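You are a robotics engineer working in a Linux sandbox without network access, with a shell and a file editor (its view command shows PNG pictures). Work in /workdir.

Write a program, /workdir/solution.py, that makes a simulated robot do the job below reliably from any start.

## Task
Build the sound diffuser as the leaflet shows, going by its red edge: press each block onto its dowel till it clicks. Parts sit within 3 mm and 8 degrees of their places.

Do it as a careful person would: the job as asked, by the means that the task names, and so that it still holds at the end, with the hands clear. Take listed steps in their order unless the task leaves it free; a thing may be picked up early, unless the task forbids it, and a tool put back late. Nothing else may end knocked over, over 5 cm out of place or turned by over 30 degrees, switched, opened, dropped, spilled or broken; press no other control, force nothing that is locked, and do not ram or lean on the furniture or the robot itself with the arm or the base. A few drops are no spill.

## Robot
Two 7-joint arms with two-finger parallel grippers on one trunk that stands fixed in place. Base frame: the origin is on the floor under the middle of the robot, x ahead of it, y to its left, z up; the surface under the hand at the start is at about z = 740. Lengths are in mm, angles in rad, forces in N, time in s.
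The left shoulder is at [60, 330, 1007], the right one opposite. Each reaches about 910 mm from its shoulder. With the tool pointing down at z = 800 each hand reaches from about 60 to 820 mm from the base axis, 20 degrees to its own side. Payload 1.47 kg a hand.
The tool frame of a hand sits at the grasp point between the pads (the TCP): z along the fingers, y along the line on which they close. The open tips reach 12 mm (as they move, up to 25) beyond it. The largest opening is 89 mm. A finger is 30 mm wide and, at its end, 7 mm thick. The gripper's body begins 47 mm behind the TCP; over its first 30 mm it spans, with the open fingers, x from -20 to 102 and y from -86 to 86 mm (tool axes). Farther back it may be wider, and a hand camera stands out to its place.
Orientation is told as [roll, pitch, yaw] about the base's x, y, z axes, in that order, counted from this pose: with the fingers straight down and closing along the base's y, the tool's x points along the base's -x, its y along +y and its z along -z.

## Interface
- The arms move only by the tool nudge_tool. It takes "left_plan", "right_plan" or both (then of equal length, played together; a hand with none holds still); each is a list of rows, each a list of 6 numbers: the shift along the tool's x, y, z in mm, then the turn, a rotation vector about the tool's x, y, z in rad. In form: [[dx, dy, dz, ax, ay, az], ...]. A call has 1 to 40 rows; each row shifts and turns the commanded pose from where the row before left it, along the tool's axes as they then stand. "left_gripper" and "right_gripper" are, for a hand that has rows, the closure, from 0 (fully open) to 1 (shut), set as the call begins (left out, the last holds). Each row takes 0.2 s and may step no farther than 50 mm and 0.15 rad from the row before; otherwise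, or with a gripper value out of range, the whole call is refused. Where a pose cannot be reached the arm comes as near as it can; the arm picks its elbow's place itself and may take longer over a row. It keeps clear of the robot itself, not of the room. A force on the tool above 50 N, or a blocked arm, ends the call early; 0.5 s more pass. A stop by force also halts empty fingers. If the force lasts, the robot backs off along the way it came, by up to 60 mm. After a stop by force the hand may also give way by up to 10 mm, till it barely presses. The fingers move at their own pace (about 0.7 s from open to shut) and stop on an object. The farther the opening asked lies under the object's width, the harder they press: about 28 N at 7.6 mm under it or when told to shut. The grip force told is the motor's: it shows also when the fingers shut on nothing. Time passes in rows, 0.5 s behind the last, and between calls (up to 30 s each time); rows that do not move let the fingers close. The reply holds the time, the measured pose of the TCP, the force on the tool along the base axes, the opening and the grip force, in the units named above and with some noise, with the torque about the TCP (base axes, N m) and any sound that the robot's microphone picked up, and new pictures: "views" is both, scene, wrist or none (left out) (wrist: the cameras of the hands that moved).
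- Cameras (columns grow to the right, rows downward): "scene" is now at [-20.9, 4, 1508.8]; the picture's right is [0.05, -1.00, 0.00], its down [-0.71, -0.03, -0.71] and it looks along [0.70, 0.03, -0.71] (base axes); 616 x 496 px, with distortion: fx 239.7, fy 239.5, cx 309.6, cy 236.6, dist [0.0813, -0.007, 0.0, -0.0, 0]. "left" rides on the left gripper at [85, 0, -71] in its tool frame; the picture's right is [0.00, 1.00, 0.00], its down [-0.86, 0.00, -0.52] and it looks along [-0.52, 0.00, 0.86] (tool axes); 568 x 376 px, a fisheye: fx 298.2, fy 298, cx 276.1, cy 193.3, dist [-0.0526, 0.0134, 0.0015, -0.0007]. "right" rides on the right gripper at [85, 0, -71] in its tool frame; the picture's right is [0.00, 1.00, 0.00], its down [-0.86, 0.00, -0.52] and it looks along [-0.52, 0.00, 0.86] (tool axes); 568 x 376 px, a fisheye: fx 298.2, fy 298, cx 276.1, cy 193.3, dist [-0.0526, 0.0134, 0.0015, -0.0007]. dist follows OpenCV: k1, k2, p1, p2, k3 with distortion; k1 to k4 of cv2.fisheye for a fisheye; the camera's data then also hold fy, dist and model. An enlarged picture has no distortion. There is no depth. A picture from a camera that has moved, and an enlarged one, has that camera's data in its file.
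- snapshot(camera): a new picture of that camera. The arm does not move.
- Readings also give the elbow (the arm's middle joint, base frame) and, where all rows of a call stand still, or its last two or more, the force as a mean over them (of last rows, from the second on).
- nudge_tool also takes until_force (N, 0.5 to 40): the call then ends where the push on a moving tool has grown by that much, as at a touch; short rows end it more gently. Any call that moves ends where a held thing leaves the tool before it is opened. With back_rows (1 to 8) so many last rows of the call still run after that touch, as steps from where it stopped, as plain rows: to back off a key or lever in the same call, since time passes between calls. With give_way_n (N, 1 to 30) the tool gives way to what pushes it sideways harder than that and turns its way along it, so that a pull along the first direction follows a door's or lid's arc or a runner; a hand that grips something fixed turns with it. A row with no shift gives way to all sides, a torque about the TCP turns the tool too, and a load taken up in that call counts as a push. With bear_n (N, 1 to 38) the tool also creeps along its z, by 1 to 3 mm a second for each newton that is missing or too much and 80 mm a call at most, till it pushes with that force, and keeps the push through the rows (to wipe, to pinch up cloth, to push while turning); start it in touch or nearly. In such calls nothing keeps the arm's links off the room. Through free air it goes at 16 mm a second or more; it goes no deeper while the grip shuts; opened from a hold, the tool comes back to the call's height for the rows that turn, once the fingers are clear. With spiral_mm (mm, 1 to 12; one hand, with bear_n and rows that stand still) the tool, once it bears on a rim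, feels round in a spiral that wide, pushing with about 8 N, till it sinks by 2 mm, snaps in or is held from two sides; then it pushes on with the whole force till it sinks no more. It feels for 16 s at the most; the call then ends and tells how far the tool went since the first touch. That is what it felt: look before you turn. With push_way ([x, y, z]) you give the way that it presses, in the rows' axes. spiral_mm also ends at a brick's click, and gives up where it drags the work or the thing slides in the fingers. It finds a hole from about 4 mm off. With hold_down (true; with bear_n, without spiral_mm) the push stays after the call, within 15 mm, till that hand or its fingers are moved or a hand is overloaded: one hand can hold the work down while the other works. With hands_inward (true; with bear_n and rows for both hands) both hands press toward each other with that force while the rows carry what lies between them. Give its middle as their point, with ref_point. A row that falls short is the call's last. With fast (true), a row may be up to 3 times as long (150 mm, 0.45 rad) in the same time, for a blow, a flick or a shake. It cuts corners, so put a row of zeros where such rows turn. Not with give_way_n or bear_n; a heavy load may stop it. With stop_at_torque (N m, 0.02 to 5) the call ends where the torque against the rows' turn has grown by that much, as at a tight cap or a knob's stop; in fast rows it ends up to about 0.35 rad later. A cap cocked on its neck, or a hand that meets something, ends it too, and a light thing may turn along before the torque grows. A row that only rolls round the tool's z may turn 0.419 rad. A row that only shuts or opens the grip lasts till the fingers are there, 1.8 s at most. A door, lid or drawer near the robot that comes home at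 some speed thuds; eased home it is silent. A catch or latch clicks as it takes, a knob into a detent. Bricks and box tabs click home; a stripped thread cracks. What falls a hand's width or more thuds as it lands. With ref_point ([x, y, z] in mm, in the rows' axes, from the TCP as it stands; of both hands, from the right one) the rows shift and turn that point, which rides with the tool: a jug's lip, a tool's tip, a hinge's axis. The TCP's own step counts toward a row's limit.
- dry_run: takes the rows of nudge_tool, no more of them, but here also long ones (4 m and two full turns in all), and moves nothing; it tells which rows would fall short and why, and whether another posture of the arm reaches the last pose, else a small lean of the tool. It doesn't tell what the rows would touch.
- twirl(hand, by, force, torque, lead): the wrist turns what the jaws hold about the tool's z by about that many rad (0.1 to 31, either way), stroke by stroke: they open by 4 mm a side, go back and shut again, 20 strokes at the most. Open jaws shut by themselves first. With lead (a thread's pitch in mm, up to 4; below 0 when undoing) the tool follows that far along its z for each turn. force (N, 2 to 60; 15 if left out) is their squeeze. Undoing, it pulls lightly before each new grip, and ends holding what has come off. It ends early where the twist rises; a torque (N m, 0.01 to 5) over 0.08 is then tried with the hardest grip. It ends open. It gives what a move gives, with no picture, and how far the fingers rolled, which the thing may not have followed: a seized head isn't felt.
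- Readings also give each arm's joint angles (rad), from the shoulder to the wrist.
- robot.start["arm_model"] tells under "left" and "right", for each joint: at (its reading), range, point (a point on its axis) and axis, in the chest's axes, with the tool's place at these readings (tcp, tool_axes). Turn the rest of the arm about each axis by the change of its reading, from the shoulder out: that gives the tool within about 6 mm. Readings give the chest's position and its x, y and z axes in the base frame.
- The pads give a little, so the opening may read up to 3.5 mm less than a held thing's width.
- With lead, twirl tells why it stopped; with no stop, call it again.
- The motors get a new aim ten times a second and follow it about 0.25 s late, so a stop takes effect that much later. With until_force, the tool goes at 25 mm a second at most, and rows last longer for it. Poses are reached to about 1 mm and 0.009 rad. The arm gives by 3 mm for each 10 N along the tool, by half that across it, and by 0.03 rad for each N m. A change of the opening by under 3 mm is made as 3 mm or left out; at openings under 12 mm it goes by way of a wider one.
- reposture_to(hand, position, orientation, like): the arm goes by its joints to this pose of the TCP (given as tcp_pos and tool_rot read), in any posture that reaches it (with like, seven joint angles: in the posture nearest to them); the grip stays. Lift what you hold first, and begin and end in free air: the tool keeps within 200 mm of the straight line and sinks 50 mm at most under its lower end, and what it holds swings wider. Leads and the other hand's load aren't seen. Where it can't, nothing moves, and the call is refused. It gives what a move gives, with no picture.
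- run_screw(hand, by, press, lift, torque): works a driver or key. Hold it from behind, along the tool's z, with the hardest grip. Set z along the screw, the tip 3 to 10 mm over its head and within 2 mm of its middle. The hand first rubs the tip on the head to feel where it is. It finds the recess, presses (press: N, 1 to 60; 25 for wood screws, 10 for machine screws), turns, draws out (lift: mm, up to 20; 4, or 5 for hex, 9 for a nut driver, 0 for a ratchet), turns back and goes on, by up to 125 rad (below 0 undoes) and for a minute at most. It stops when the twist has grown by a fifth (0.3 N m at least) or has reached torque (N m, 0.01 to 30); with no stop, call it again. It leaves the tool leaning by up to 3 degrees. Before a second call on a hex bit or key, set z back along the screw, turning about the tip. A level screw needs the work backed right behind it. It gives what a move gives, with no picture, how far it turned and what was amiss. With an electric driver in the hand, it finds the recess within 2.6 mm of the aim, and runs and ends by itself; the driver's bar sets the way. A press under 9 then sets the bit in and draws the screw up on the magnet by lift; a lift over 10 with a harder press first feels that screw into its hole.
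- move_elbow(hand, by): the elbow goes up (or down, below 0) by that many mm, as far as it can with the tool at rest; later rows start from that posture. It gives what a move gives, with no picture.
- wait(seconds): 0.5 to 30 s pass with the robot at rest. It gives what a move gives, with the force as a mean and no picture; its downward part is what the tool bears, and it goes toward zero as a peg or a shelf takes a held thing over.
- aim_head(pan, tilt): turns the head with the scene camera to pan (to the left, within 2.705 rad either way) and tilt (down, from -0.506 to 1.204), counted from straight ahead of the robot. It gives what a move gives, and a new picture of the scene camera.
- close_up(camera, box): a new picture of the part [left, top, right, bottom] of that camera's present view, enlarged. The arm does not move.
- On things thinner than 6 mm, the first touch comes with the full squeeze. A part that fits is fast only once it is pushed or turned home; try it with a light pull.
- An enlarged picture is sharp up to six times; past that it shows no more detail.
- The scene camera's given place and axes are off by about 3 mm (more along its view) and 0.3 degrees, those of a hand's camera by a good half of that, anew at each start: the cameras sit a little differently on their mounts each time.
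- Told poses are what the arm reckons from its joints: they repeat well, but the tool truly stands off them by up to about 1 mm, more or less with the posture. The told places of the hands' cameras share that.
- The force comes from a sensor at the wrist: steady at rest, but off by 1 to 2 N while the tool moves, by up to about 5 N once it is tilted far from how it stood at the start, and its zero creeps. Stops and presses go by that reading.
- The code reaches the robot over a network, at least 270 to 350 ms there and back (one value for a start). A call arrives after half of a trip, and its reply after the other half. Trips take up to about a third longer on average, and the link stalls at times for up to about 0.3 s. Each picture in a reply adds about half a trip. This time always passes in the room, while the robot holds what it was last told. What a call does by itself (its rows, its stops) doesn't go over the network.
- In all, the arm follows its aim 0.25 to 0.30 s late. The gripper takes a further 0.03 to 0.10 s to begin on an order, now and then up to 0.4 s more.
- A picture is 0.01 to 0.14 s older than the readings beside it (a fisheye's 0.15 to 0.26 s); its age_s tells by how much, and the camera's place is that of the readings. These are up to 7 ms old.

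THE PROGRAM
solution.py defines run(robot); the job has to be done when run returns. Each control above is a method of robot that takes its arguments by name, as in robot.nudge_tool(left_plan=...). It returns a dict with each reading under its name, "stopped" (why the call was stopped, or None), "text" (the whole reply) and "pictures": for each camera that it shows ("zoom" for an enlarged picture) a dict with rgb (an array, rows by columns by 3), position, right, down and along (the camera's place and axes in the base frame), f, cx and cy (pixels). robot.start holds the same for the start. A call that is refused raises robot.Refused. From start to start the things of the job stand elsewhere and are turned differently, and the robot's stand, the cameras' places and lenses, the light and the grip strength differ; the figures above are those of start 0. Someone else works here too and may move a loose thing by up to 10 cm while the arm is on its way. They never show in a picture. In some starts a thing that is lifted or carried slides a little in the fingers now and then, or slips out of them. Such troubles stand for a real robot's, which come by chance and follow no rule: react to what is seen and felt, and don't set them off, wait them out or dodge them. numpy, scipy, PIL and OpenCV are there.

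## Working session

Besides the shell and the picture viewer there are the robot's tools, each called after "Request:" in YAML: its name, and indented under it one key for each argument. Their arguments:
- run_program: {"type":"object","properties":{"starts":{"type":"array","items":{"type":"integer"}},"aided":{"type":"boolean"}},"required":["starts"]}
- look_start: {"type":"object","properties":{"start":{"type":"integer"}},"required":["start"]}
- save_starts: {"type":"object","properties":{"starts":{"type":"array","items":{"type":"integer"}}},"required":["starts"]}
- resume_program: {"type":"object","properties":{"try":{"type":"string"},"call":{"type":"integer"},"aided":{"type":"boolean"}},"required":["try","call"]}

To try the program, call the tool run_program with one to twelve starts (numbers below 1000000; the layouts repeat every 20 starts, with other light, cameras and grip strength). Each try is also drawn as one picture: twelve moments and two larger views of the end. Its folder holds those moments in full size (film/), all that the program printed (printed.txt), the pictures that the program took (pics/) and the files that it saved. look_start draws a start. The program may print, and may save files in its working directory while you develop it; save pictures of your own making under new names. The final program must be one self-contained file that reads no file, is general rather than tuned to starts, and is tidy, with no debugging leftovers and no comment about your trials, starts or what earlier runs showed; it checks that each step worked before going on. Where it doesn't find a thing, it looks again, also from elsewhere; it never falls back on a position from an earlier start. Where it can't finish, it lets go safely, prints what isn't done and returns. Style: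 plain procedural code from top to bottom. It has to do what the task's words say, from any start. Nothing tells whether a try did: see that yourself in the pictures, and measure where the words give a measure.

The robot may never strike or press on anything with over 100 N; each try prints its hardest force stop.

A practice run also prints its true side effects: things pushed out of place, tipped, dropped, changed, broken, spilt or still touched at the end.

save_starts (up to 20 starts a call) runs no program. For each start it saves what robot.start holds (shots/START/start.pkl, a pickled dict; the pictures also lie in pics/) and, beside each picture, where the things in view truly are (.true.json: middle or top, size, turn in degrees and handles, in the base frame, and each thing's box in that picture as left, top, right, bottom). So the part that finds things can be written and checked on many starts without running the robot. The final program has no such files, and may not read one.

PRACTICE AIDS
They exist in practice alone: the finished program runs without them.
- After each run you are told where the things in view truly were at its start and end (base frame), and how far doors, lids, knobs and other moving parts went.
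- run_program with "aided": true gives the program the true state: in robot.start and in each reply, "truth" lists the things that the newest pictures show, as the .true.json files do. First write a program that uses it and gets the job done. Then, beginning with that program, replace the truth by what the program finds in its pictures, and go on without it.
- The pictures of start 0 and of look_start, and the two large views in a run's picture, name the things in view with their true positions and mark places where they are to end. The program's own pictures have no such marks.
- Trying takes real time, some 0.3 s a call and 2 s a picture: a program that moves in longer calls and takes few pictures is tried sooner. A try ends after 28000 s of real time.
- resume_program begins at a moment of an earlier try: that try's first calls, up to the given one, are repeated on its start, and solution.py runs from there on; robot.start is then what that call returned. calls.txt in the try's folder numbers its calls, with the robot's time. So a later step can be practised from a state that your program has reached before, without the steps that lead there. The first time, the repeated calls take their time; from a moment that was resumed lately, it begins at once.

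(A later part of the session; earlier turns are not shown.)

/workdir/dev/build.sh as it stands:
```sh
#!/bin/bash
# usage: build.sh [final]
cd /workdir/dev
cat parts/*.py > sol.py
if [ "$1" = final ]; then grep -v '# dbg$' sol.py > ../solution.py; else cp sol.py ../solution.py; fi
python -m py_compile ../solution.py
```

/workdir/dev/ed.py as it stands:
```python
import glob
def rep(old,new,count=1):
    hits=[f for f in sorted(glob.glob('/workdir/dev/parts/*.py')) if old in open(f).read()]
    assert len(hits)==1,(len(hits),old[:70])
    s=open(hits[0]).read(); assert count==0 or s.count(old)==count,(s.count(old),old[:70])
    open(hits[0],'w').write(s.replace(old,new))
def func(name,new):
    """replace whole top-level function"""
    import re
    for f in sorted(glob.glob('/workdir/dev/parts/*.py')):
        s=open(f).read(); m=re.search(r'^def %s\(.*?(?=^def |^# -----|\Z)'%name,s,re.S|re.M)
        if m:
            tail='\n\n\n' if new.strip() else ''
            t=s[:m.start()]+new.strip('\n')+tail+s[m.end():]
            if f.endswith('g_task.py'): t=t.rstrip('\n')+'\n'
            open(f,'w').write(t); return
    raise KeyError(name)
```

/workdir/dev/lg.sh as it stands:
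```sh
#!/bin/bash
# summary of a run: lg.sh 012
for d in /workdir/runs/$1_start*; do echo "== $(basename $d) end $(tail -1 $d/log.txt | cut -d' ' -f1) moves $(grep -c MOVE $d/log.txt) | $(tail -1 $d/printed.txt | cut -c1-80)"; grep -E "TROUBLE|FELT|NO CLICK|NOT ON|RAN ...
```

Request:
run_program:
  starts: [20,44,53,55,56,39,2,6,9,12]

```text
start 20: the program crashed; ended at 203 s after 120 calls; force stops 0; side effects: none; picture: runs/018_start20/film.png
truly, at the start (base frame, mm): diffuser backing panel middle [616.0, -50.0, 765.0], turned -90.0 degrees; tall diffuser block middle [815.0, 156.0, 771.0], turned -71.0 degrees; tall diffuser block middle [796.0, -227.0, 771.0], turned 73.0 degrees; tall diffuser block middle [759.0, 182.0, 804.0], turned -90.0 degrees; tall diffuser block middle [790.0, -301.0, 771.0], turned -81.0 degrees; high diffuser block middle [705.0, 111.0, 771.0], turned 31.0 degrees; high diffuser block middle [729.0, -214.0, 771.0], turned -94.0 degrees; high diffuser block middle [731.0, 241.0, 771.0], turned -70.0 degrees; high diffuser block middle [674.0, -308.0, 771.0], turned 109.0 degrees; low diffuser block middle [651.0, -379.0, 771.0], turned 176.0 degrees; low diffuser block middle [739.0, 319.0, 771.0], turned 70.0 degrees; low diffuser block middle [575.0, 117.0, 771.0], turned 36.0 degrees; low diffuser block middle [610.0, -224.0, 771.0], turned -148.0 degrees; short diffuser block middle [592.0, 224.0, 767.0], turned 80.0 degrees; short diffuser block middle [575.0, -285.0, 767.0], turned 170.0 degrees; short diffuser block middle [626.0, 286.0, 767.0], turned -178.0 degrees
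truly, at the end (base frame, mm): diffuser backing panel middle [617.0, -50.0, 765.0], turned -90.0 degrees; tall diffuser block middle [815.0, 156.0, 771.0], turned -70.0 degrees; tall diffuser block middle [796.0, -227.0, 771.0], turned 72.0 degrees; tall diffuser block middle [759.0, 182.0, 804.0], turned -90.0 degrees; tall diffuser block middle [790.0, -301.0, 771.0], turned -80.0 degrees; high diffuser block middle [705.0, 111.0, 771.0], turned 31.0 degrees; high diffuser block middle [729.0, -214.0, 771.0], turned -94.0 degrees; high diffuser block middle [731.0, 241.0, 771.0], turned -70.0 degrees; high diffuser block middle [674.0, -308.0, 771.0], turned 109.0 degrees; low diffuser block middle [651.0, -379.0, 771.0], turned 176.0 degrees; low diffuser block middle [739.0, 319.0, 771.0], turned 70.0 degrees; low diffuser block middle [413.0, 0.0, 767.0], turned 60.0 degrees; low diffuser block middle [610.0, -224.0, 771.0], turned -147.0 degrees; short diffuser block middle [586.0, -50.0, 785.0], turned 90.0 degrees; short diffuser block middle [625.0, -11.0, 785.0], turned 90.0 degrees; short diffuser block middle [625.0, -89.0, 785.0], turned -90.0 degrees
Traceback (most recent call last):
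  File "solution.py", line 1425, in run
    build(robot)
    ~~~~~^^^^^^^
  File "solution.py", line 1404, in build
    advance(robot, kind)
    ~~~~~~~^^^^^^^^^^^^^
  File "solution.py", line 1361, in advance
    note("MOVE", block["kind"], block["p"].round().astype(int), block["R"][:, 2].round(1), "known" * block["known"], move["aim"], "aside" * move["aside"], move["hand"], float(move["cost"]), *move["info"][:2], "cpu %.1f" % (time.process_time() - t0))  # dbg
                                                                                           ~~~~~~~~^~~~~~~~~~~~~~~~
TypeError: can't multiply sequence by non-int of type 'numpy.bool'

start 44: the program crashed; ended at 283 s after 160 calls; force stops 0; side effects: none; picture: runs/018_start44/film.png
truly, at the start (base frame, mm): diffuser backing panel middle [616.0, -50.0, 765.0], turned -90.0 degrees; tall diffuser block middle [759.0, 110.0, 804.0], turned -90.0 degrees; tall diffuser block middle [759.0, -210.0, 804.0], turned -90.0 degrees; tall diffuser block middle [772.0, 197.0, 771.0], turned -72.0 degrees; tall diffuser block middle [791.0, -275.0, 771.0], turned -98.0 degrees; high diffuser block middle [682.0, 127.0, 771.0], turned -171.0 degrees; high diffuser block middle [734.0, -132.0, 771.0], turned -91.0 degrees; high diffuser block middle [684.0, 182.0, 792.0], turned -90.0 degrees; high diffuser block middle [684.0, -227.0, 771.0], turned -159.0 degrees; low diffuser block middle [742.0, -379.0, 771.0], turned 160.0 degrees; low diffuser block middle [677.0, 304.0, 771.0], turned 160.0 degrees; low diffuser block middle [572.0, 120.0, 771.0], turned 88.0 degrees; low diffuser block middle [609.0, -210.0, 779.0], turned -90.0 degrees; short diffuser block middle [563.0, 185.0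, 767.0], turned 162.0 degrees; short diffuser block middle [603.0, -268.0, 767.0], turned 112.0 degrees; short diffuser block middle [533.0, 283.0, 767.0], turned -154.0 degrees
truly, at the end (base frame, mm): diffuser backing panel middle [617.0, -50.0, 765.0], turned -90.0 degrees; tall diffuser block middle [759.0, 110.0, 804.0], turned -90.0 degrees; tall diffuser block middle [759.0, -210.0, 804.0], turned -90.0 degrees; tall diffuser block middle [772.0, 197.0, 771.0], turned -71.0 degrees; tall diffuser block middle [791.0, -275.0, 771.0], turned -96.0 degrees; high diffuser block middle [682.0, 127.0, 771.0], turned -171.0 degrees; high diffuser block middle [734.0, -132.0, 771.0], turned -90.0 degrees; high diffuser block middle [684.0, 182.0, 792.0], turned -90.0 degrees; high diffuser block middle [684.0, -227.0, 771.0], turned -159.0 degrees; low diffuser block middle [742.0, -379.0, 771.0], turned 160.0 degrees; low diffuser block middle [677.0, 304.0, 771.0], turned 160.0 degrees; low diffuser block middle [412.0, -1.0, 767.0], turned 60.0 degrees; low diffuser block middle [665.0, -50.0, 798.0], turned -90.0 degrees; short diffuser block middle [587.0, -50.0, 785.0], turned 90.0 degrees; short diffuser block middle [626.0, -89.0, 785.0], turned 179.0 degrees; short diffuser block middle [626.0, -11.0, 785.0], turned 180.0 degrees
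Traceback (most recent call last):
  File "solution.py", line 1425, in run
    build(robot)
    ~~~~~^^^^^^^
  File "solution.py", line 1404, in build
    advance(robot, kind)
    ~~~~~~~^^^^^^^^^^^^^
  File "solution.py", line 1361, in advance
    note("MOVE", block["kind"], block["p"].round().astype(int), block["R"][:, 2].round(1), "known" * block["known"], move["aim"], "aside" * move["aside"], move["hand"], float(move["cost"]), *move["info"][:2], "cpu %.1f" % (time.process_time() - t0))  # dbg
                                                                                           ~~~~~~~~^~~~~~~~~~~~~~~~
TypeError: can't multiply sequence by non-int of type 'numpy.bool'

start 53: the program crashed; ended at 328 s after 188 calls; force stops 0; side effects: none; picture: runs/018_start53/film.png
truly, at the start (base frame, mm): diffuser backing panel middle [609.0, -44.0, 765.0], turned -89.0 degrees; tall diffuser block middle [802.0, 122.0, 771.0], turned -1.0 degrees; tall diffuser block middle [789.0, -90.0, 771.0], turned 80.0 degrees; tall diffuser block middle [803.0, 192.0, 771.0], turned 18.0 degrees; tall diffuser block middle [756.0, -273.0, 804.0], turned -89.0 degrees; high diffuser block middle [673.0, 117.0, 792.0], turned -89.0 degrees; high diffuser block middle [727.0, -116.0, 771.0], turned 52.0 degrees; high diffuser block middle [725.0, 217.0, 771.0], turned -180.0 degrees; high diffuser block middle [681.0, -275.0, 792.0], turned -89.0 degrees; low diffuser block middle [683.0, -347.0, 779.0], turned -89.0 degrees; low diffuser block middle [728.0, 290.0, 771.0], turned 19.0 degrees; low diffuser block middle [610.0, 130.0, 771.0], turned 120.0 degrees; low diffuser block middle [563.0, -216.0, 771.0], turned -54.0 degrees; short diffuser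 block middle [596.0, 188.0, 767.0], turned -89.0 degrees; short diffuser block middle [606.0, -276.0, 767.0], turned -89.0 degrees; short diffuser block middle [557.0, 309.0, 767.0], turned 74.0 degrees
truly, at the end (base frame, mm): diffuser backing panel middle [609.0, -44.0, 765.0], turned -89.0 degrees; tall diffuser block middle [802.0, 122.0, 771.0], turned -1.0 degrees; tall diffuser block middle [790.0, -90.0, 771.0], turned 81.0 degrees; tall diffuser block middle [803.0, 192.0, 771.0], turned 18.0 degrees; tall diffuser block middle [756.0, -273.0, 804.0], turned -89.0 degrees; high diffuser block middle [673.0, 117.0, 792.0], turned -89.0 degrees; high diffuser block middle [404.0, -330.0, 759.0], turned -150.0 degrees; high diffuser block middle [681.0, -275.0, 792.0], turned -89.0 degrees; low diffuser block middle [657.0, -43.0, 798.0], turned 1.0 degrees; low diffuser block middle [610.0, 130.0, 771.0], turned 120.0 degrees; low diffuser block middle [404.0, 4.0, 767.0], turned 90.0 degrees; short diffuser block middle [618.0, -83.0, 785.0], turned 1.0 degrees; short diffuser block middle [579.0, -45.0, 785.0], turned -89.0 degrees; short diffuser block middle [617.0, -5.0, 785.0], turned 92.0 degrees; diffuser work board middle [666.0, -43.0, 746.0], turned -89.0 degrees
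Traceback (most recent call last):
  File "solution.py", line 1425, in run
    build(robot)
    ~~~~~^^^^^^^
  File "solution.py", line 1404, in build
    advance(robot, kind)
    ~~~~~~~^^^^^^^^^^^^^
  File "solution.py", line 1361, in advance
    note("MOVE", block["kind"], block["p"].round().astype(int), block["R"][:, 2].round(1), "known" * block["known"], move["aim"], "aside" * move["aside"], move["hand"], float(move["cost"]), *move["info"][:2], "cpu %.1f" % (time.process_time() - t0))  # dbg
                                                                                           ~~~~~~~~^~~~~~~~~~~~~~~~
TypeError: can't multiply sequence by non-int of type 'numpy.bool'

start 55: the program crashed; ended at 271 s after 150 calls; force stops 0; side effects: none; picture: runs/018_start55/film.png
truly, at the start (base frame, mm): diffuser backing panel middle [614.0, -67.0, 765.0], turned -92.0 degrees; tall diffuser block middle [759.0, 110.0, 804.0], turned -90.0 degrees; tall diffuser block middle [754.0, -153.0, 771.0], turned -148.0 degrees; tall diffuser block middle [797.0, 215.0, 771.0], turned -70.0 degrees; tall diffuser block middle [759.0, -282.0, 804.0], turned -90.0 degrees; high diffuser block middle [684.0, 110.0, 792.0], turned -90.0 degrees; high diffuser block middle [684.0, -210.0, 792.0], turned -90.0 degrees; high diffuser block middle [699.0, 186.0, 771.0], turned -144.0 degrees; high diffuser block middle [684.0, -282.0, 792.0], turned -90.0 degrees; low diffuser block middle [737.0, -371.0, 771.0], turned -31.0 degrees; low diffuser block middle [686.0, 294.0, 771.0], turned -136.0 degrees; low diffuser block middle [624.0, 116.0, 771.0], turned 178.0 degrees; low diffuser block middle [564.0, -226.0, 771.0], turned -96.0 degrees;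 short diffuser block middle [621.0, 174.0, 767.0], turned 112.0 degrees; short diffuser block middle [596.0, -291.0, 767.0], turned 50.0 degrees; short diffuser block middle [557.0, 272.0, 767.0], turned 10.0 degrees
truly, at the end (base frame, mm): diffuser backing panel middle [614.0, -67.0, 765.0], turned -92.0 degrees; tall diffuser block middle [759.0, 110.0, 804.0], turned -90.0 degrees; tall diffuser block middle [754.0, -153.0, 771.0], turned -147.0 degrees; tall diffuser block middle [797.0, 215.0, 771.0], turned -71.0 degrees; tall diffuser block middle [759.0, -282.0, 804.0], turned -90.0 degrees; high diffuser block middle [415.0, 331.0, 780.0], turned -30.0 degrees; high diffuser block middle [684.0, -210.0, 792.0], turned -90.0 degrees; high diffuser block middle [412.0, -330.0, 759.0], turned 120.0 degrees; high diffuser block middle [684.0, -282.0, 792.0], turned -90.0 degrees; low diffuser block middle [737.0, -371.0, 771.0], turned -32.0 degrees; low diffuser block middle [413.0, 0.0, 767.0], turned 60.0 degrees; low diffuser block middle [624.0, 116.0, 771.0], turned 179.0 degrees; low diffuser block middle [564.0, -226.0, 771.0], turned -96.0 degrees; short diffuser block middle [583.0, -66.0, 785.0], turned 178.0 degrees; short diffuser block middle [621.0, -106.0, 785.0], turned 88.0 degrees; short diffuser block middle [624.0, -28.0, 785.0], turned -2.0 degrees
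Traceback (most recent call last):
  File "solution.py", line 1425, in run
    build(robot)
    ~~~~~^^^^^^^
  File "solution.py", line 1404, in build
    advance(robot, kind)
    ~~~~~~~^^^^^^^^^^^^^
  File "solution.py", line 1361, in advance
    note("MOVE", block["kind"], block["p"].round().astype(int), block["R"][:, 2].round(1), "known" * block["known"], move["aim"], "aside" * move["aside"], move["hand"], float(move["cost"]), *move["info"][:2], "cpu %.1f" % (time.process_time() - t0))  # dbg
                                                                                           ~~~~~~~~^~~~~~~~~~~~~~~~
TypeError: can't multiply sequence by non-int of type 'numpy.bool'

start 56: the program crashed; ended at 222 s after 135 calls; force stops 0; side effects: none; picture: runs/018_start56/film.png
truly, at the start (base frame, mm): diffuser backing panel middle [604.0, 81.0, 765.0], turned -93.0 degrees; tall diffuser block middle [800.0, 215.0, 771.0], turned -6.0 degrees; tall diffuser block middle [771.0, -34.0, 771.0], turned 96.0 degrees; tall diffuser block middle [769.0, 327.0, 771.0], turned 155.0 degrees; tall diffuser block middle [744.0, -114.0, 771.0], turned -76.0 degrees; high diffuser block middle [679.0, 238.0, 792.0], turned -93.0 degrees; high diffuser block middle [664.0, -82.0, 792.0], turned -93.0 degrees; high diffuser block middle [667.0, 307.0, 771.0], turned -1.0 degrees; high diffuser block middle [674.0, -157.0, 771.0], turned -154.0 degrees; low diffuser block middle [639.0, -271.0, 771.0], turned -46.0 degrees; low diffuser block middle [655.0, 383.0, 771.0], turned 140.0 degrees; low diffuser block middle [589.0, 230.0, 771.0], turned -164.0 degrees; low diffuser block middle [593.0, -67.0, 771.0], turned -145.0 degrees; short diffuser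 block middle [607.0, 313.0, 767.0], turned -93.0 degrees; short diffuser block middle [578.0, -211.0, 767.0], turned -120.0 degrees; short diffuser block middle [593.0, 376.0, 767.0], turned 86.0 degrees
truly, at the end (base frame, mm): diffuser backing panel middle [604.0, 81.0, 765.0], turned -93.0 degrees; tall diffuser block middle [800.0, 215.0, 771.0], turned -6.0 degrees; tall diffuser block middle [771.0, -34.0, 771.0], turned 95.0 degrees; tall diffuser block middle [769.0, 327.0, 771.0], turned 155.0 degrees; tall diffuser block middle [744.0, -114.0, 771.0], turned -76.0 degrees; high diffuser block middle [679.0, 238.0, 792.0], turned -93.0 degrees; high diffuser block middle [664.0, -82.0, 792.0], turned -93.0 degrees; high diffuser block middle [667.0, 307.0, 771.0], turned -1.0 degrees; high diffuser block middle [674.0, -157.0, 771.0], turned -153.0 degrees; low diffuser block middle [639.0, -271.0, 771.0], turned -46.0 degrees; low diffuser block middle [655.0, 383.0, 771.0], turned 140.0 degrees; low diffuser block middle [399.0, 1.0, 759.0], turned 30.0 degrees; low diffuser block middle [594.0, -67.0, 771.0], turned -145.0 degrees; short diffuser block middle [615.0, 120.0, 785.0], turned -93.0 degrees; short diffuser block middle [611.0, 42.0, 785.0], turned -93.0 degrees; short diffuser block middle [574.0, 82.0, 785.0], turned 87.0 degrees
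Traceback (most recent call last):
  File "solution.py", line 1425, in run
    build(robot)
    ~~~~~^^^^^^^
  File "solution.py", line 1404, in build
    advance(robot, kind)
    ~~~~~~~^^^^^^^^^^^^^
  File "solution.py", line 1361, in advance
    note("MOVE", block["kind"], block["p"].round().astype(int), block["R"][:, 2].round(1), "known" * block["known"], move["aim"], "aside" * move["aside"], move["hand"], float(move["cost"]), *move["info"][:2], "cpu %.1f" % (time.process_time() - t0))  # dbg
                                                                                           ~~~~~~~~^~~~~~~~~~~~~~~~
TypeError: can't multiply sequence by non-int of type 'numpy.bool'

start 39: the program crashed; ended at 214 s after 125 calls; force stops 0; side effects: none; picture: runs/018_start39/film.png
truly, at the start (base frame, mm): diffuser backing panel middle [614.0, -47.0, 765.0], turned -90.0 degrees; tall diffuser block middle [766.0, 138.0, 771.0], turned -5.0 degrees; tall diffuser block middle [766.0, -101.0, 771.0], turned 77.0 degrees; tall diffuser block middle [821.0, 224.0, 771.0], turned -20.0 degrees; tall diffuser block middle [755.0, -280.0, 804.0], turned -90.0 degrees; high diffuser block middle [681.0, 124.0, 771.0], turned 78.0 degrees; high diffuser block middle [680.0, -207.0, 792.0], turned -90.0 degrees; high diffuser block middle [684.0, 185.0, 792.0], turned -90.0 degrees; high diffuser block middle [669.0, -288.0, 771.0], turned 26.0 degrees; low diffuser block middle [707.0, -356.0, 771.0], turned 40.0 degrees; low diffuser block middle [739.0, 263.0, 771.0], turned 125.0 degrees; low diffuser block middle [617.0, 130.0, 771.0], turned 105.0 degrees; low diffuser block middle [616.0, -191.0, 771.0], turned 162.0 degrees; short diffuser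 block middle [566.0, 198.0, 767.0], turned 93.0 degrees; short diffuser block middle [605.0, -279.0, 767.0], turned -90.0 degrees; short diffuser block middle [600.0, 273.0, 767.0], turned -32.0 degrees
truly, at the end (base frame, mm): diffuser backing panel middle [615.0, -47.0, 765.0], turned -90.0 degrees; tall diffuser block middle [766.0, 138.0, 771.0], turned -5.0 degrees; tall diffuser block middle [766.0, -101.0, 771.0], turned 77.0 degrees; tall diffuser block middle [822.0, 224.0, 771.0], turned -20.0 degrees; tall diffuser block middle [755.0, -280.0, 804.0], turned -90.0 degrees; high diffuser block middle [681.0, 124.0, 771.0], turned 94.0 degrees; high diffuser block middle [681.0, -207.0, 792.0], turned -90.0 degrees; high diffuser block middle [684.0, 185.0, 792.0], turned -90.0 degrees; high diffuser block middle [669.0, -288.0, 771.0], turned 26.0 degrees; low diffuser block middle [707.0, -356.0, 771.0], turned 40.0 degrees; low diffuser block middle [409.0, -1.0, 767.0], turned 60.0 degrees; low diffuser block middle [618.0, 130.0, 771.0], turned 105.0 degrees; low diffuser block middle [616.0, -191.0, 771.0], turned 162.0 degrees; short diffuser block middle [623.0, -86.0, 785.0], turned 90.0 degrees; short diffuser block middle [624.0, -8.0, 785.0], turned -90.0 degrees; short diffuser block middle [584.0, -47.0, 785.0], turned 0.0 degrees
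Traceback (most recent call last):
  File "solution.py", line 1425, in run
    build(robot)
    ~~~~~^^^^^^^
  File "solution.py", line 1404, in build
    advance(robot, kind)
    ~~~~~~~^^^^^^^^^^^^^
  File "solution.py", line 1361, in advance
    note("MOVE", block["kind"], block["p"].round().astype(int), block["R"][:, 2].round(1), "known" * block["known"], move["aim"], "aside" * move["aside"], move["hand"], float(move["cost"]), *move["info"][:2], "cpu %.1f" % (time.process_time() - t0))  # dbg
                                                                                           ~~~~~~~~^~~~~~~~~~~~~~~~
TypeError: can't multiply sequence by non-int of type 'numpy.bool'

start 2: the program crashed; ended at 354 s after 190 calls; force stops 0; side effects: none; picture: runs/018_start2/film.png
truly, at the start (base frame, mm): diffuser backing panel middle [616.0, -100.0, 765.0], turned -90.0 degrees; tall diffuser block middle [820.0, 18.0, 771.0], turned 11.0 degrees; tall diffuser block middle [790.0, -265.0, 771.0], turned 81.0 degrees; tall diffuser block middle [782.0, 112.0, 771.0], turned -92.0 degrees; tall diffuser block middle [779.0, -351.0, 771.0], turned -73.0 degrees; high diffuser block middle [703.0, 68.0, 771.0], turned -69.0 degrees; high diffuser block middle [703.0, -271.0, 771.0], turned -90.0 degrees; high diffuser block middle [684.0, 132.0, 792.0], turned -90.0 degrees; high diffuser block middle [684.0, -332.0, 792.0], turned -90.0 degrees; low diffuser block middle [678.0, -449.0, 771.0], turned 156.0 degrees; low diffuser block middle [684.0, 204.0, 779.0], turned -90.0 degrees; low diffuser block middle [609.0, 60.0, 779.0], turned -90.0 degrees; low diffuser block middle [609.0, -260.0, 779.0], turned -90.0 degrees; short diffuser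 block middle [589.0, 123.0, 767.0], turned 81.0 degrees; short diffuser block middle [597.0, -384.0, 767.0], turned -99.0 degrees; short diffuser block middle [631.0, 264.0, 767.0], turned -131.0 degrees
truly, at the end (base frame, mm): diffuser backing panel middle [612.0, -97.0, 765.0], turned -90.0 degrees; tall diffuser block middle [820.0, 18.0, 771.0], turned 11.0 degrees; tall diffuser block middle [790.0, -266.0, 771.0], turned 82.0 degrees; tall diffuser block middle [782.0, 112.0, 771.0], turned -94.0 degrees; tall diffuser block middle [779.0, -351.0, 771.0], turned -74.0 degrees; high diffuser block middle [703.0, 68.0, 771.0], turned -70.0 degrees; high diffuser block middle [703.0, -271.0, 771.0], turned -91.0 degrees; high diffuser block middle [684.0, 132.0, 792.0], turned -90.0 degrees; high diffuser block middle [684.0, -332.0, 792.0], turned -90.0 degrees; low diffuser block middle [415.0, 0.0, 767.0], turned -60.0 degrees; low diffuser block middle [581.0, -58.0, 798.0], turned 0.0 degrees; low diffuser block middle [621.0, -19.0, 798.0], turned -90.0 degrees; low diffuser block middle [659.0, -98.0, 798.0], turned -90.0 degrees; short diffuser block middle [581.0, -97.0, 785.0], turned 90.0 degrees; short diffuser block middle [620.0, -58.0, 785.0], turned -90.0 degrees; short diffuser block middle [620.0, -136.0, 785.0], turned -90.0 degrees
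Traceback (most recent call last):
  File "solution.py", line 1425, in run
    build(robot)
    ~~~~~^^^^^^^
  File "solution.py", line 1404, in build
    advance(robot, kind)
    ~~~~~~~^^^^^^^^^^^^^
  File "solution.py", line 1361, in advance
    note("MOVE", block["kind"], block["p"].round().astype(int), block["R"][:, 2].round(1), "known" * block["known"], move["aim"], "aside" * move["aside"], move["hand"], float(move["cost"]), *move["info"][:2], "cpu %.1f" % (time.process_time() - t0))  # dbg
                                                                                           ~~~~~~~~^~~~~~~~~~~~~~~~
TypeError: can't multiply sequence by non-int of type 'numpy.bool'

start 6: the program crashed; ended at 248 s after 148 calls; force stops 0; side effects: none; picture: runs/018_start6/film.png
truly, at the start (base frame, mm): diffuser backing panel middle [596.0, 2.0, 765.0], turned -25.0 degrees; tall diffuser block middle [762.0, 167.0, 804.0], turned -90.0 degrees; tall diffuser block middle [792.0, -152.0, 771.0], turned -94.0 degrees; tall diffuser block middle [789.0, 275.0, 771.0], turned -92.0 degrees; tall diffuser block middle [759.0, -225.0, 804.0], turned -90.0 degrees; high diffuser block middle [655.0, 174.0, 771.0], turned 178.0 degrees; high diffuser block middle [674.0, -171.0, 771.0], turned -6.0 degrees; high diffuser block middle [688.0, 239.0, 792.0], turned -90.0 degrees; high diffuser block middle [684.0, -225.0, 792.0], turned -90.0 degrees; low diffuser block middle [624.0, -314.0, 771.0], turned 83.0 degrees; low diffuser block middle [718.0, 326.0, 771.0], turned -176.0 degrees; low diffuser block middle [566.0, 175.0, 771.0], turned -158.0 degrees; low diffuser block middle [609.0, -152.0, 779.0], turned -90.0 degrees; short diffuser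 block middle [577.0, 294.0, 767.0], turned 70.0 degrees; short diffuser block middle [581.0, -244.0, 767.0], turned 16.0 degrees; short diffuser block middle [592.0, 368.0, 767.0], turned -78.0 degrees
truly, at the end (base frame, mm): diffuser backing panel middle [595.0, 1.0, 765.0], turned -25.0 degrees; tall diffuser block middle [762.0, 167.0, 804.0], turned -90.0 degrees; tall diffuser block middle [792.0, -152.0, 771.0], turned -92.0 degrees; tall diffuser block middle [789.0, 275.0, 771.0], turned -91.0 degrees; tall diffuser block middle [759.0, -225.0, 804.0], turned -90.0 degrees; high diffuser block middle [655.0, 174.0, 771.0], turned 178.0 degrees; high diffuser block middle [674.0, -171.0, 771.0], turned -7.0 degrees; high diffuser block middle [688.0, 239.0, 792.0], turned -90.0 degrees; high diffuser block middle [684.0, -225.0, 792.0], turned -90.0 degrees; low diffuser block middle [718.0, 326.0, 771.0], turned -176.0 degrees; low diffuser block middle [355.0, -1.0, 767.0], turned -60.0 degrees; low diffuser block middle [653.0, -60.0, 798.0], turned -25.0 degrees; short diffuser block middle [582.0, -27.0, 785.0], turned 65.0 degrees; short diffuser block middle [564.0, 25.0, 785.0], turned 154.0 degrees; short diffuser block middle [634.0, -8.0, 785.0], turned -115.0 degrees; diffuser work board middle [676.0, 7.0, 746.0], turned -90.0 degrees
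Traceback (most recent call last):
  File "solution.py", line 1425, in run
    build(robot)
    ~~~~~^^^^^^^
  File "solution.py", line 1404, in build
    advance(robot, kind)
    ~~~~~~~^^^^^^^^^^^^^
  File "solution.py", line 1361, in advance
    note("MOVE", block["kind"], block["p"].round().astype(int), block["R"][:, 2].round(1), "known" * block["known"], move["aim"], "aside" * move["aside"], move["hand"], float(move["cost"]), *move["info"][:2], "cpu %.1f" % (time.process_time() - t0))  # dbg
                                                                                           ~~~~~~~~^~~~~~~~~~~~~~~~
TypeError: can't multiply sequence by non-int of type 'numpy.bool'

start 9: the program crashed; ended at 286 s after 162 calls; force stops 0; side effects: none; picture: runs/018_start9/film.png
truly, at the start (base frame, mm): diffuser backing panel middle [647.0, -88.0, 765.0], turned -91.0 degrees; tall diffuser block middle [824.0, 116.0, 771.0], turned -43.0 degrees; tall diffuser block middle [777.0, -223.0, 771.0], turned 55.0 degrees; tall diffuser block middle [823.0, 184.0, 771.0], turned 82.0 degrees; tall diffuser block middle [786.0, -323.0, 804.0], turned -91.0 degrees; high diffuser block middle [724.0, 85.0, 771.0], turned -18.0 degrees; high diffuser block middle [712.0, -249.0, 792.0], turned -91.0 degrees; high diffuser block middle [718.0, 143.0, 792.0], turned -91.0 degrees; high diffuser block middle [711.0, -321.0, 792.0], turned -91.0 degrees; low diffuser block middle [759.0, -388.0, 771.0], turned -125.0 degrees; low diffuser block middle [732.0, 268.0, 771.0], turned 163.0 degrees; low diffuser block middle [626.0, 83.0, 771.0], turned -6.0 degrees; low diffuser block middle [637.0, -248.0, 779.0], turned -91.0 degrees; short diffuser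 block middle [650.0, 156.0, 767.0], turned -42.0 degrees; short diffuser block middle [636.0, -320.0, 767.0], turned -91.0 degrees; short diffuser block middle [587.0, 255.0, 767.0], turned -114.0 degrees
truly, at the end (base frame, mm): diffuser backing panel middle [646.0, -89.0, 765.0], turned -91.0 degrees; tall diffuser block middle [824.0, 116.0, 771.0], turned -44.0 degrees; tall diffuser block middle [777.0, -223.0, 771.0], turned 55.0 degrees; tall diffuser block middle [824.0, 184.0, 771.0], turned 83.0 degrees; tall diffuser block middle [786.0, -323.0, 804.0], turned -91.0 degrees; high diffuser block middle [724.0, 85.0, 771.0], turned -18.0 degrees; high diffuser block middle [712.0, -249.0, 792.0], turned -91.0 degrees; high diffuser block middle [719.0, 143.0, 792.0], turned -91.0 degrees; low diffuser block middle [732.0, 268.0, 771.0], turned 163.0 degrees; low diffuser block middle [445.0, -3.0, 767.0], turned -60.0 degrees; low diffuser block middle [694.0, -89.0, 798.0], turned -89.0 degrees; short diffuser block middle [656.0, -50.0, 785.0], turned -1.0 degrees; short diffuser block middle [654.0, -128.0, 785.0], turned -91.0 degrees; short diffuser block middle [616.0, -88.0, 785.0], turned -91.0 degrees; diffuser work board middle [705.0, -89.0, 746.0], turned -91.0 degrees
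Traceback (most recent call last):
  File "solution.py", line 1425, in run
    build(robot)
    ~~~~~^^^^^^^
  File "solution.py", line 1404, in build
    advance(robot, kind)
    ~~~~~~~^^^^^^^^^^^^^
  File "solution.py", line 1361, in advance
    note("MOVE", block["kind"], block["p"].round().astype(int), block["R"][:, 2].round(1), "known" * block["known"], move["aim"], "aside" * move["aside"], move["hand"], float(move["cost"]), *move["info"][:2], "cpu %.1f" % (time.process_time() - t0))  # dbg
                                                                                           ~~~~~~~~^~~~~~~~~~~~~~~~
TypeError: can't multiply sequence by non-int of type 'numpy.bool'

start 12: the program crashed; ended at 269 s after 145 calls; force stops 0; side effects: none; picture: runs/018_start12/film.png
truly, at the start (base frame, mm): diffuser backing panel middle [618.0, 1.0, 765.0], turned -6.0 degrees; tall diffuser block middle [758.0, 148.0, 771.0], turned 176.0 degrees; tall diffuser block middle [778.0, -219.0, 771.0], turned 147.0 degrees; tall diffuser block middle [749.0, 227.0, 771.0], turned 88.0 degrees; tall diffuser block middle [759.0, -271.0, 804.0], turned -91.0 degrees; high diffuser block middle [678.0, 128.0, 771.0], turned 80.0 degrees; high diffuser block middle [685.0, -199.0, 792.0], turned -91.0 degrees; high diffuser block middle [689.0, 193.0, 792.0], turned -91.0 degrees; high diffuser block middle [684.0, -271.0, 792.0], turned -91.0 degrees; low diffuser block middle [695.0, -367.0, 771.0], turned -31.0 degrees; low diffuser block middle [683.0, 318.0, 771.0], turned 141.0 degrees; low diffuser block middle [607.0, 132.0, 771.0], turned 164.0 degrees; low diffuser block middle [576.0, -219.0, 771.0], turned -89.0 degrees; short diffuser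 block middle [604.0, 196.0, 767.0], turned -98.0 degrees; short diffuser block middle [618.0, -311.0, 767.0], turned 24.0 degrees; short diffuser block middle [585.0, 260.0, 767.0], turned -125.0 degrees
truly, at the end (base frame, mm): diffuser backing panel middle [619.0, 0.0, 765.0], turned -6.0 degrees; tall diffuser block middle [758.0, 148.0, 771.0], turned 176.0 degrees; tall diffuser block middle [778.0, -219.0, 771.0], turned 147.0 degrees; tall diffuser block middle [749.0, 227.0, 771.0], turned 88.0 degrees; tall diffuser block middle [760.0, -271.0, 804.0], turned -91.0 degrees; high diffuser block middle [678.0, 128.0, 771.0], turned 79.0 degrees; high diffuser block middle [685.0, -199.0, 792.0], turned -91.0 degrees; high diffuser block middle [689.0, 193.0, 792.0], turned -91.0 degrees; high diffuser block middle [685.0, -271.0, 792.0], turned -91.0 degrees; low diffuser block middle [695.0, -367.0, 771.0], turned -31.0 degrees; low diffuser block middle [683.0, 318.0, 771.0], turned 141.0 degrees; low diffuser block middle [421.0, -2.0, 767.0], turned -30.0 degrees; low diffuser block middle [576.0, -219.0, 771.0], turned -89.0 degrees; short diffuser block middle [581.0, 12.0, 785.0], turned -97.0 degrees; short diffuser block middle [616.0, -31.0, 785.0], turned -5.0 degrees; short diffuser block middle [658.0, 4.0, 785.0], turned -96.0 degrees
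Traceback (most recent call last):
  File "solution.py", line 1425, in run
    build(robot)
    ~~~~~^^^^^^^
  File "solution.py", line 1404, in build
    advance(robot, kind)
    ~~~~~~~^^^^^^^^^^^^^
  File "solution.py", line 1361, in advance
    note("MOVE", block["kind"], block["p"].round().astype(int), block["R"][:, 2].round(1), "known" * block["known"], move["aim"], "aside" * move["aside"], move["hand"], float(move["cost"]), *move["info"][:2], "cpu %.1f" % (time.process_time() - t0))  # dbg
                                                                                           ~~~~~~~~^~~~~~~~~~~~~~~~
TypeError: can't multiply sequence by non-int of type 'numpy.bool'
```

```bash
cd /workdir/dev; cat > e1.py <<'E'
from ed import *
rep('''"known" * block["known"], move["aim"]''','''"known" * bool(block["known"]), move["aim"]''')
E
python e1.py; ./build.sh; N=5 ./lg.sh 018 | cut -c1-150 | sed 's/| *TypeE.*//'
```

```text
== 018_start12 end 266 moves 6 
123      reply: stopped in row 2 (right hand): it sank and bears again, or is held from two sides; the commanded pose is now the m
123    FELT 1.1 [-1.66 -0.99] [0.4 0.1 0.6] []
124    grip ODD [ -0.7  -0.4 -16.7] [-0.008] 0.81 38.0
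124    NOT ON 17.7
127    grip ODD [ 0.9 -0.3 16.6] [0.011] 0.89 38.0
== 018_start2 end 351 moves 8 
120      reply: stopped in row 2 (left hand): it sank and bears again, or is held from two sides; the commanded pose is now the me
120    FELT 1.08 [-2.9  1.3] [0. 0. 0.] []
168      reply: stopped in row 2 (left hand): it sank and bears again, or is held from two sides; the commanded pose is now the me
168    FELT 0.45 [-3.8  1. ] [-0.5  0.1  1.4] []
260      reply: None ['the right tool went since the first touch: [-3.2, 0.6, -0.2]']
== 018_start20 end 200 moves 5 
== 018_start39 end 211 moves 5 
107      reply: stopped in row 2 (right hand): it sank and bears again, or is held from two sides; the commanded pose is now the m
107    FELT -0.207 [-0.54 -0.09] [-0.3 -0.5  1. ] []
== 018_start44 end 280 moves 8 
79      reply: stopped in row 2 (left hand): it sank and bears again, or is held from two sides; the commanded pose is now the mea
79    FELT 1.23 [-0.45  0.31] [0.3 0.7 2.4] []
== 018_start53 end 325 moves 9 
== 018_start55 end 268 moves 7 
65    grip ODD [ 0.3 -1.1 10.9] [-0.037] 0.9 38.1
== 018_start56 end 219 moves 6 
168      reply: stopped in row 2 (left hand): it sank and bears again, or is held from two sides; the commanded pose is now the me
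168    FELT 1.83 [-0.58 -0.49] [ 0.  -0.2  1.6] []
== 018_start6 end 245 moves 7 
== 018_start9 end 282 moves 8 
200      reply: stopped in row 2 (right hand): it sank and bears again, or is held from two sides; the commanded pose is now the m
200    FELT 1.34 [-3.4 -1.8] [1.  0.5 0.3] []
```

Request:
run_program:
  starts: [53]

```text
start 53: the program ran to its end; ended at 1266 s after 705 calls; force stops 0; side effects: none; picture: runs/019_start53/film.png
truly, at the start (base frame, mm): diffuser backing panel middle [609.0, -44.0, 765.0], turned -89.0 degrees; tall diffuser block middle [802.0, 122.0, 771.0], turned -1.0 degrees; tall diffuser block middle [789.0, -90.0, 771.0], turned 80.0 degrees; tall diffuser block middle [803.0, 192.0, 771.0], turned 18.0 degrees; tall diffuser block middle [756.0, -273.0, 804.0], turned -89.0 degrees; high diffuser block middle [673.0, 117.0, 792.0], turned -89.0 degrees; high diffuser block middle [727.0, -116.0, 771.0], turned 52.0 degrees; high diffuser block middle [725.0, 217.0, 771.0], turned -180.0 degrees; high diffuser block middle [681.0, -275.0, 792.0], turned -89.0 degrees; low diffuser block middle [683.0, -347.0, 779.0], turned -89.0 degrees; low diffuser block middle [728.0, 290.0, 771.0], turned 19.0 degrees; low diffuser block middle [610.0, 130.0, 771.0], turned 120.0 degrees; low diffuser block middle [563.0, -216.0, 771.0], turned -54.0 degrees; short diffuser block middle [596.0, 188.0, 767.0], turned -89.0 degrees; short diffuser block middle [606.0, -276.0, 767.0], turned -89.0 degrees; short diffuser block middle [557.0, 309.0, 767.0], turned 74.0 degrees
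truly, at the end (base frame, mm): diffuser backing panel middle [610.0, -46.0, 765.0], turned -89.0 degrees; tall diffuser block middle [660.0, -123.0, 823.0], turned 2.0 degrees; tall diffuser block middle [581.0, -86.0, 823.0], turned -88.0 degrees; tall diffuser block middle [619.0, -46.0, 823.0], turned 91.0 degrees; tall diffuser block middle [657.0, -6.0, 823.0], turned -88.0 degrees; high diffuser block middle [578.0, 31.0, 810.0], turned -88.0 degrees; high diffuser block middle [659.0, -84.0, 810.0], turned -88.0 degrees; high diffuser block middle [621.0, -124.0, 810.0], turned 91.0 degrees; high diffuser block middle [656.0, 33.0, 810.0], turned 2.0 degrees; low diffuser block middle [658.0, -45.0, 798.0], turned -88.0 degrees; low diffuser block middle [582.0, -125.0, 798.0], turned 91.0 degrees; low diffuser block middle [579.0, -8.0, 798.0], turned 1.0 degrees; low diffuser block middle [617.0, 32.0, 798.0], turned -89.0 degrees; short diffuser block middle [580.0, -47.0, 785.0], turned -179.0 degrees; short diffuser block middle [618.0, -7.0, 785.0], turned 92.0 degrees
All 15 blocks have clicked onto their dowels.
```

```bash
cd /workdir/dev; N=12 ./lg.sh 019 | cut -c1-150; echo; awk '$1>=105 && $1<=126' ../runs/018_start2/log.txt | grep -v travel | cut -c1-130; echo ...; awk '$1>=250 && $1<=290' ../runs/018_start2/log.txt | grep -v travel | cut -c1-130
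```

```text
== 019_start53 end 1260 moves 36 | All 15 blocks have clicked onto their dowels.
244      reply: stopped in row 2 (right hand): it sank and bears again, or is held from two sides; the commanded pose is now the m
244    FELT 1.57 [-2.2 -1.8] [ 0.  -0.4  1.1] []
371      reply: stopped in row 2 (right hand): it sank and bears again, or is held from two sides; the commanded pose is now the m
371    FELT 0.68 [-0.84  0.14] [0.1 0.1 1.2] []
469      reply: stopped in row 2 (left hand): it sank and bears again, or is held from two sides; the commanded pose is now the me
469    FELT 1.41 [-1.69 -0.3 ] [0.3 0.9 1.5] []
639    refused [-0.4 -0.   0.   2.5 -2.5 -0.5 -1.4] [-0.3  0.   0.   2.4 -1.8 -0.1 -1.7]
643    refused [-0.3  0.   0.1  2.4 -1.8 -0.1 -1.6] [-0.1  0.1  0.   2.4 -1.   0.3 -1.9]
753      reply: None ['the left tool went since the first touch: [-3.7, 0.8, -0.7]']
753    FELT -0.151 [-2.3  0.7] [ 1.6 -0.8  7.5] []
1121      reply: stopped in row 2 (right hand): it sank and bears again, or is held from two sides; the commanded pose is now the 
1121    FELT 0.24 [ 0.97 -1.31] [-0.4  0.4  1.2] []

106    grip [-0.04 -1.04 -0.19] [0.004] 0.99 38.1
106    panel [1.31 0.67 1.75] [0.005] 0.87
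112    lowered to 6.1 [0, 0, 0, 0] [-0.5 -0.1  6.1] [-0.5  0.2 -0.3]
113    pushed 5.1 [-0.57 -0.07] [-1.   0.2 -0.7] []
120      reply: stopped in row 2 (left hand): it sank and bears again, or is held from two sides; the commanded pose is now the me
120    FELT 1.08 [-2.9  1.3] [0. 0. 0.] []
122    pushed 0.98 [-2.8  1. ] [-0.6  0.2  1.5] []
122    grip [0.01 0.74 0.63] [-0.003] 0.88 38.1
...
260      reply: None ['the right tool went since the first touch: [-3.2, 0.6, -0.2]']
260    FELT 0.199 [-2.1  0.8] [-0.5  2.6  6.8] []
262    pushed -1.21 [-1.75  0.36] [ 1.5  0.3 -0.6] ['snap']
268 MOVE 1 [683 208 780] [-0.  0.  1.]  dowel  left 2.0 tilt 0 lean 0 end 0 room 9.0 open 56 (0, 1) cpu 0.5
280    refresh [ 1.6  -1.78  0.27] 1.0 0.75 0.016
280    hole 1 up 0.0048337025 0.0115557
288    grip [ 0.21 -0.77 -0.24] [-0.005] 1.0 38.1
```

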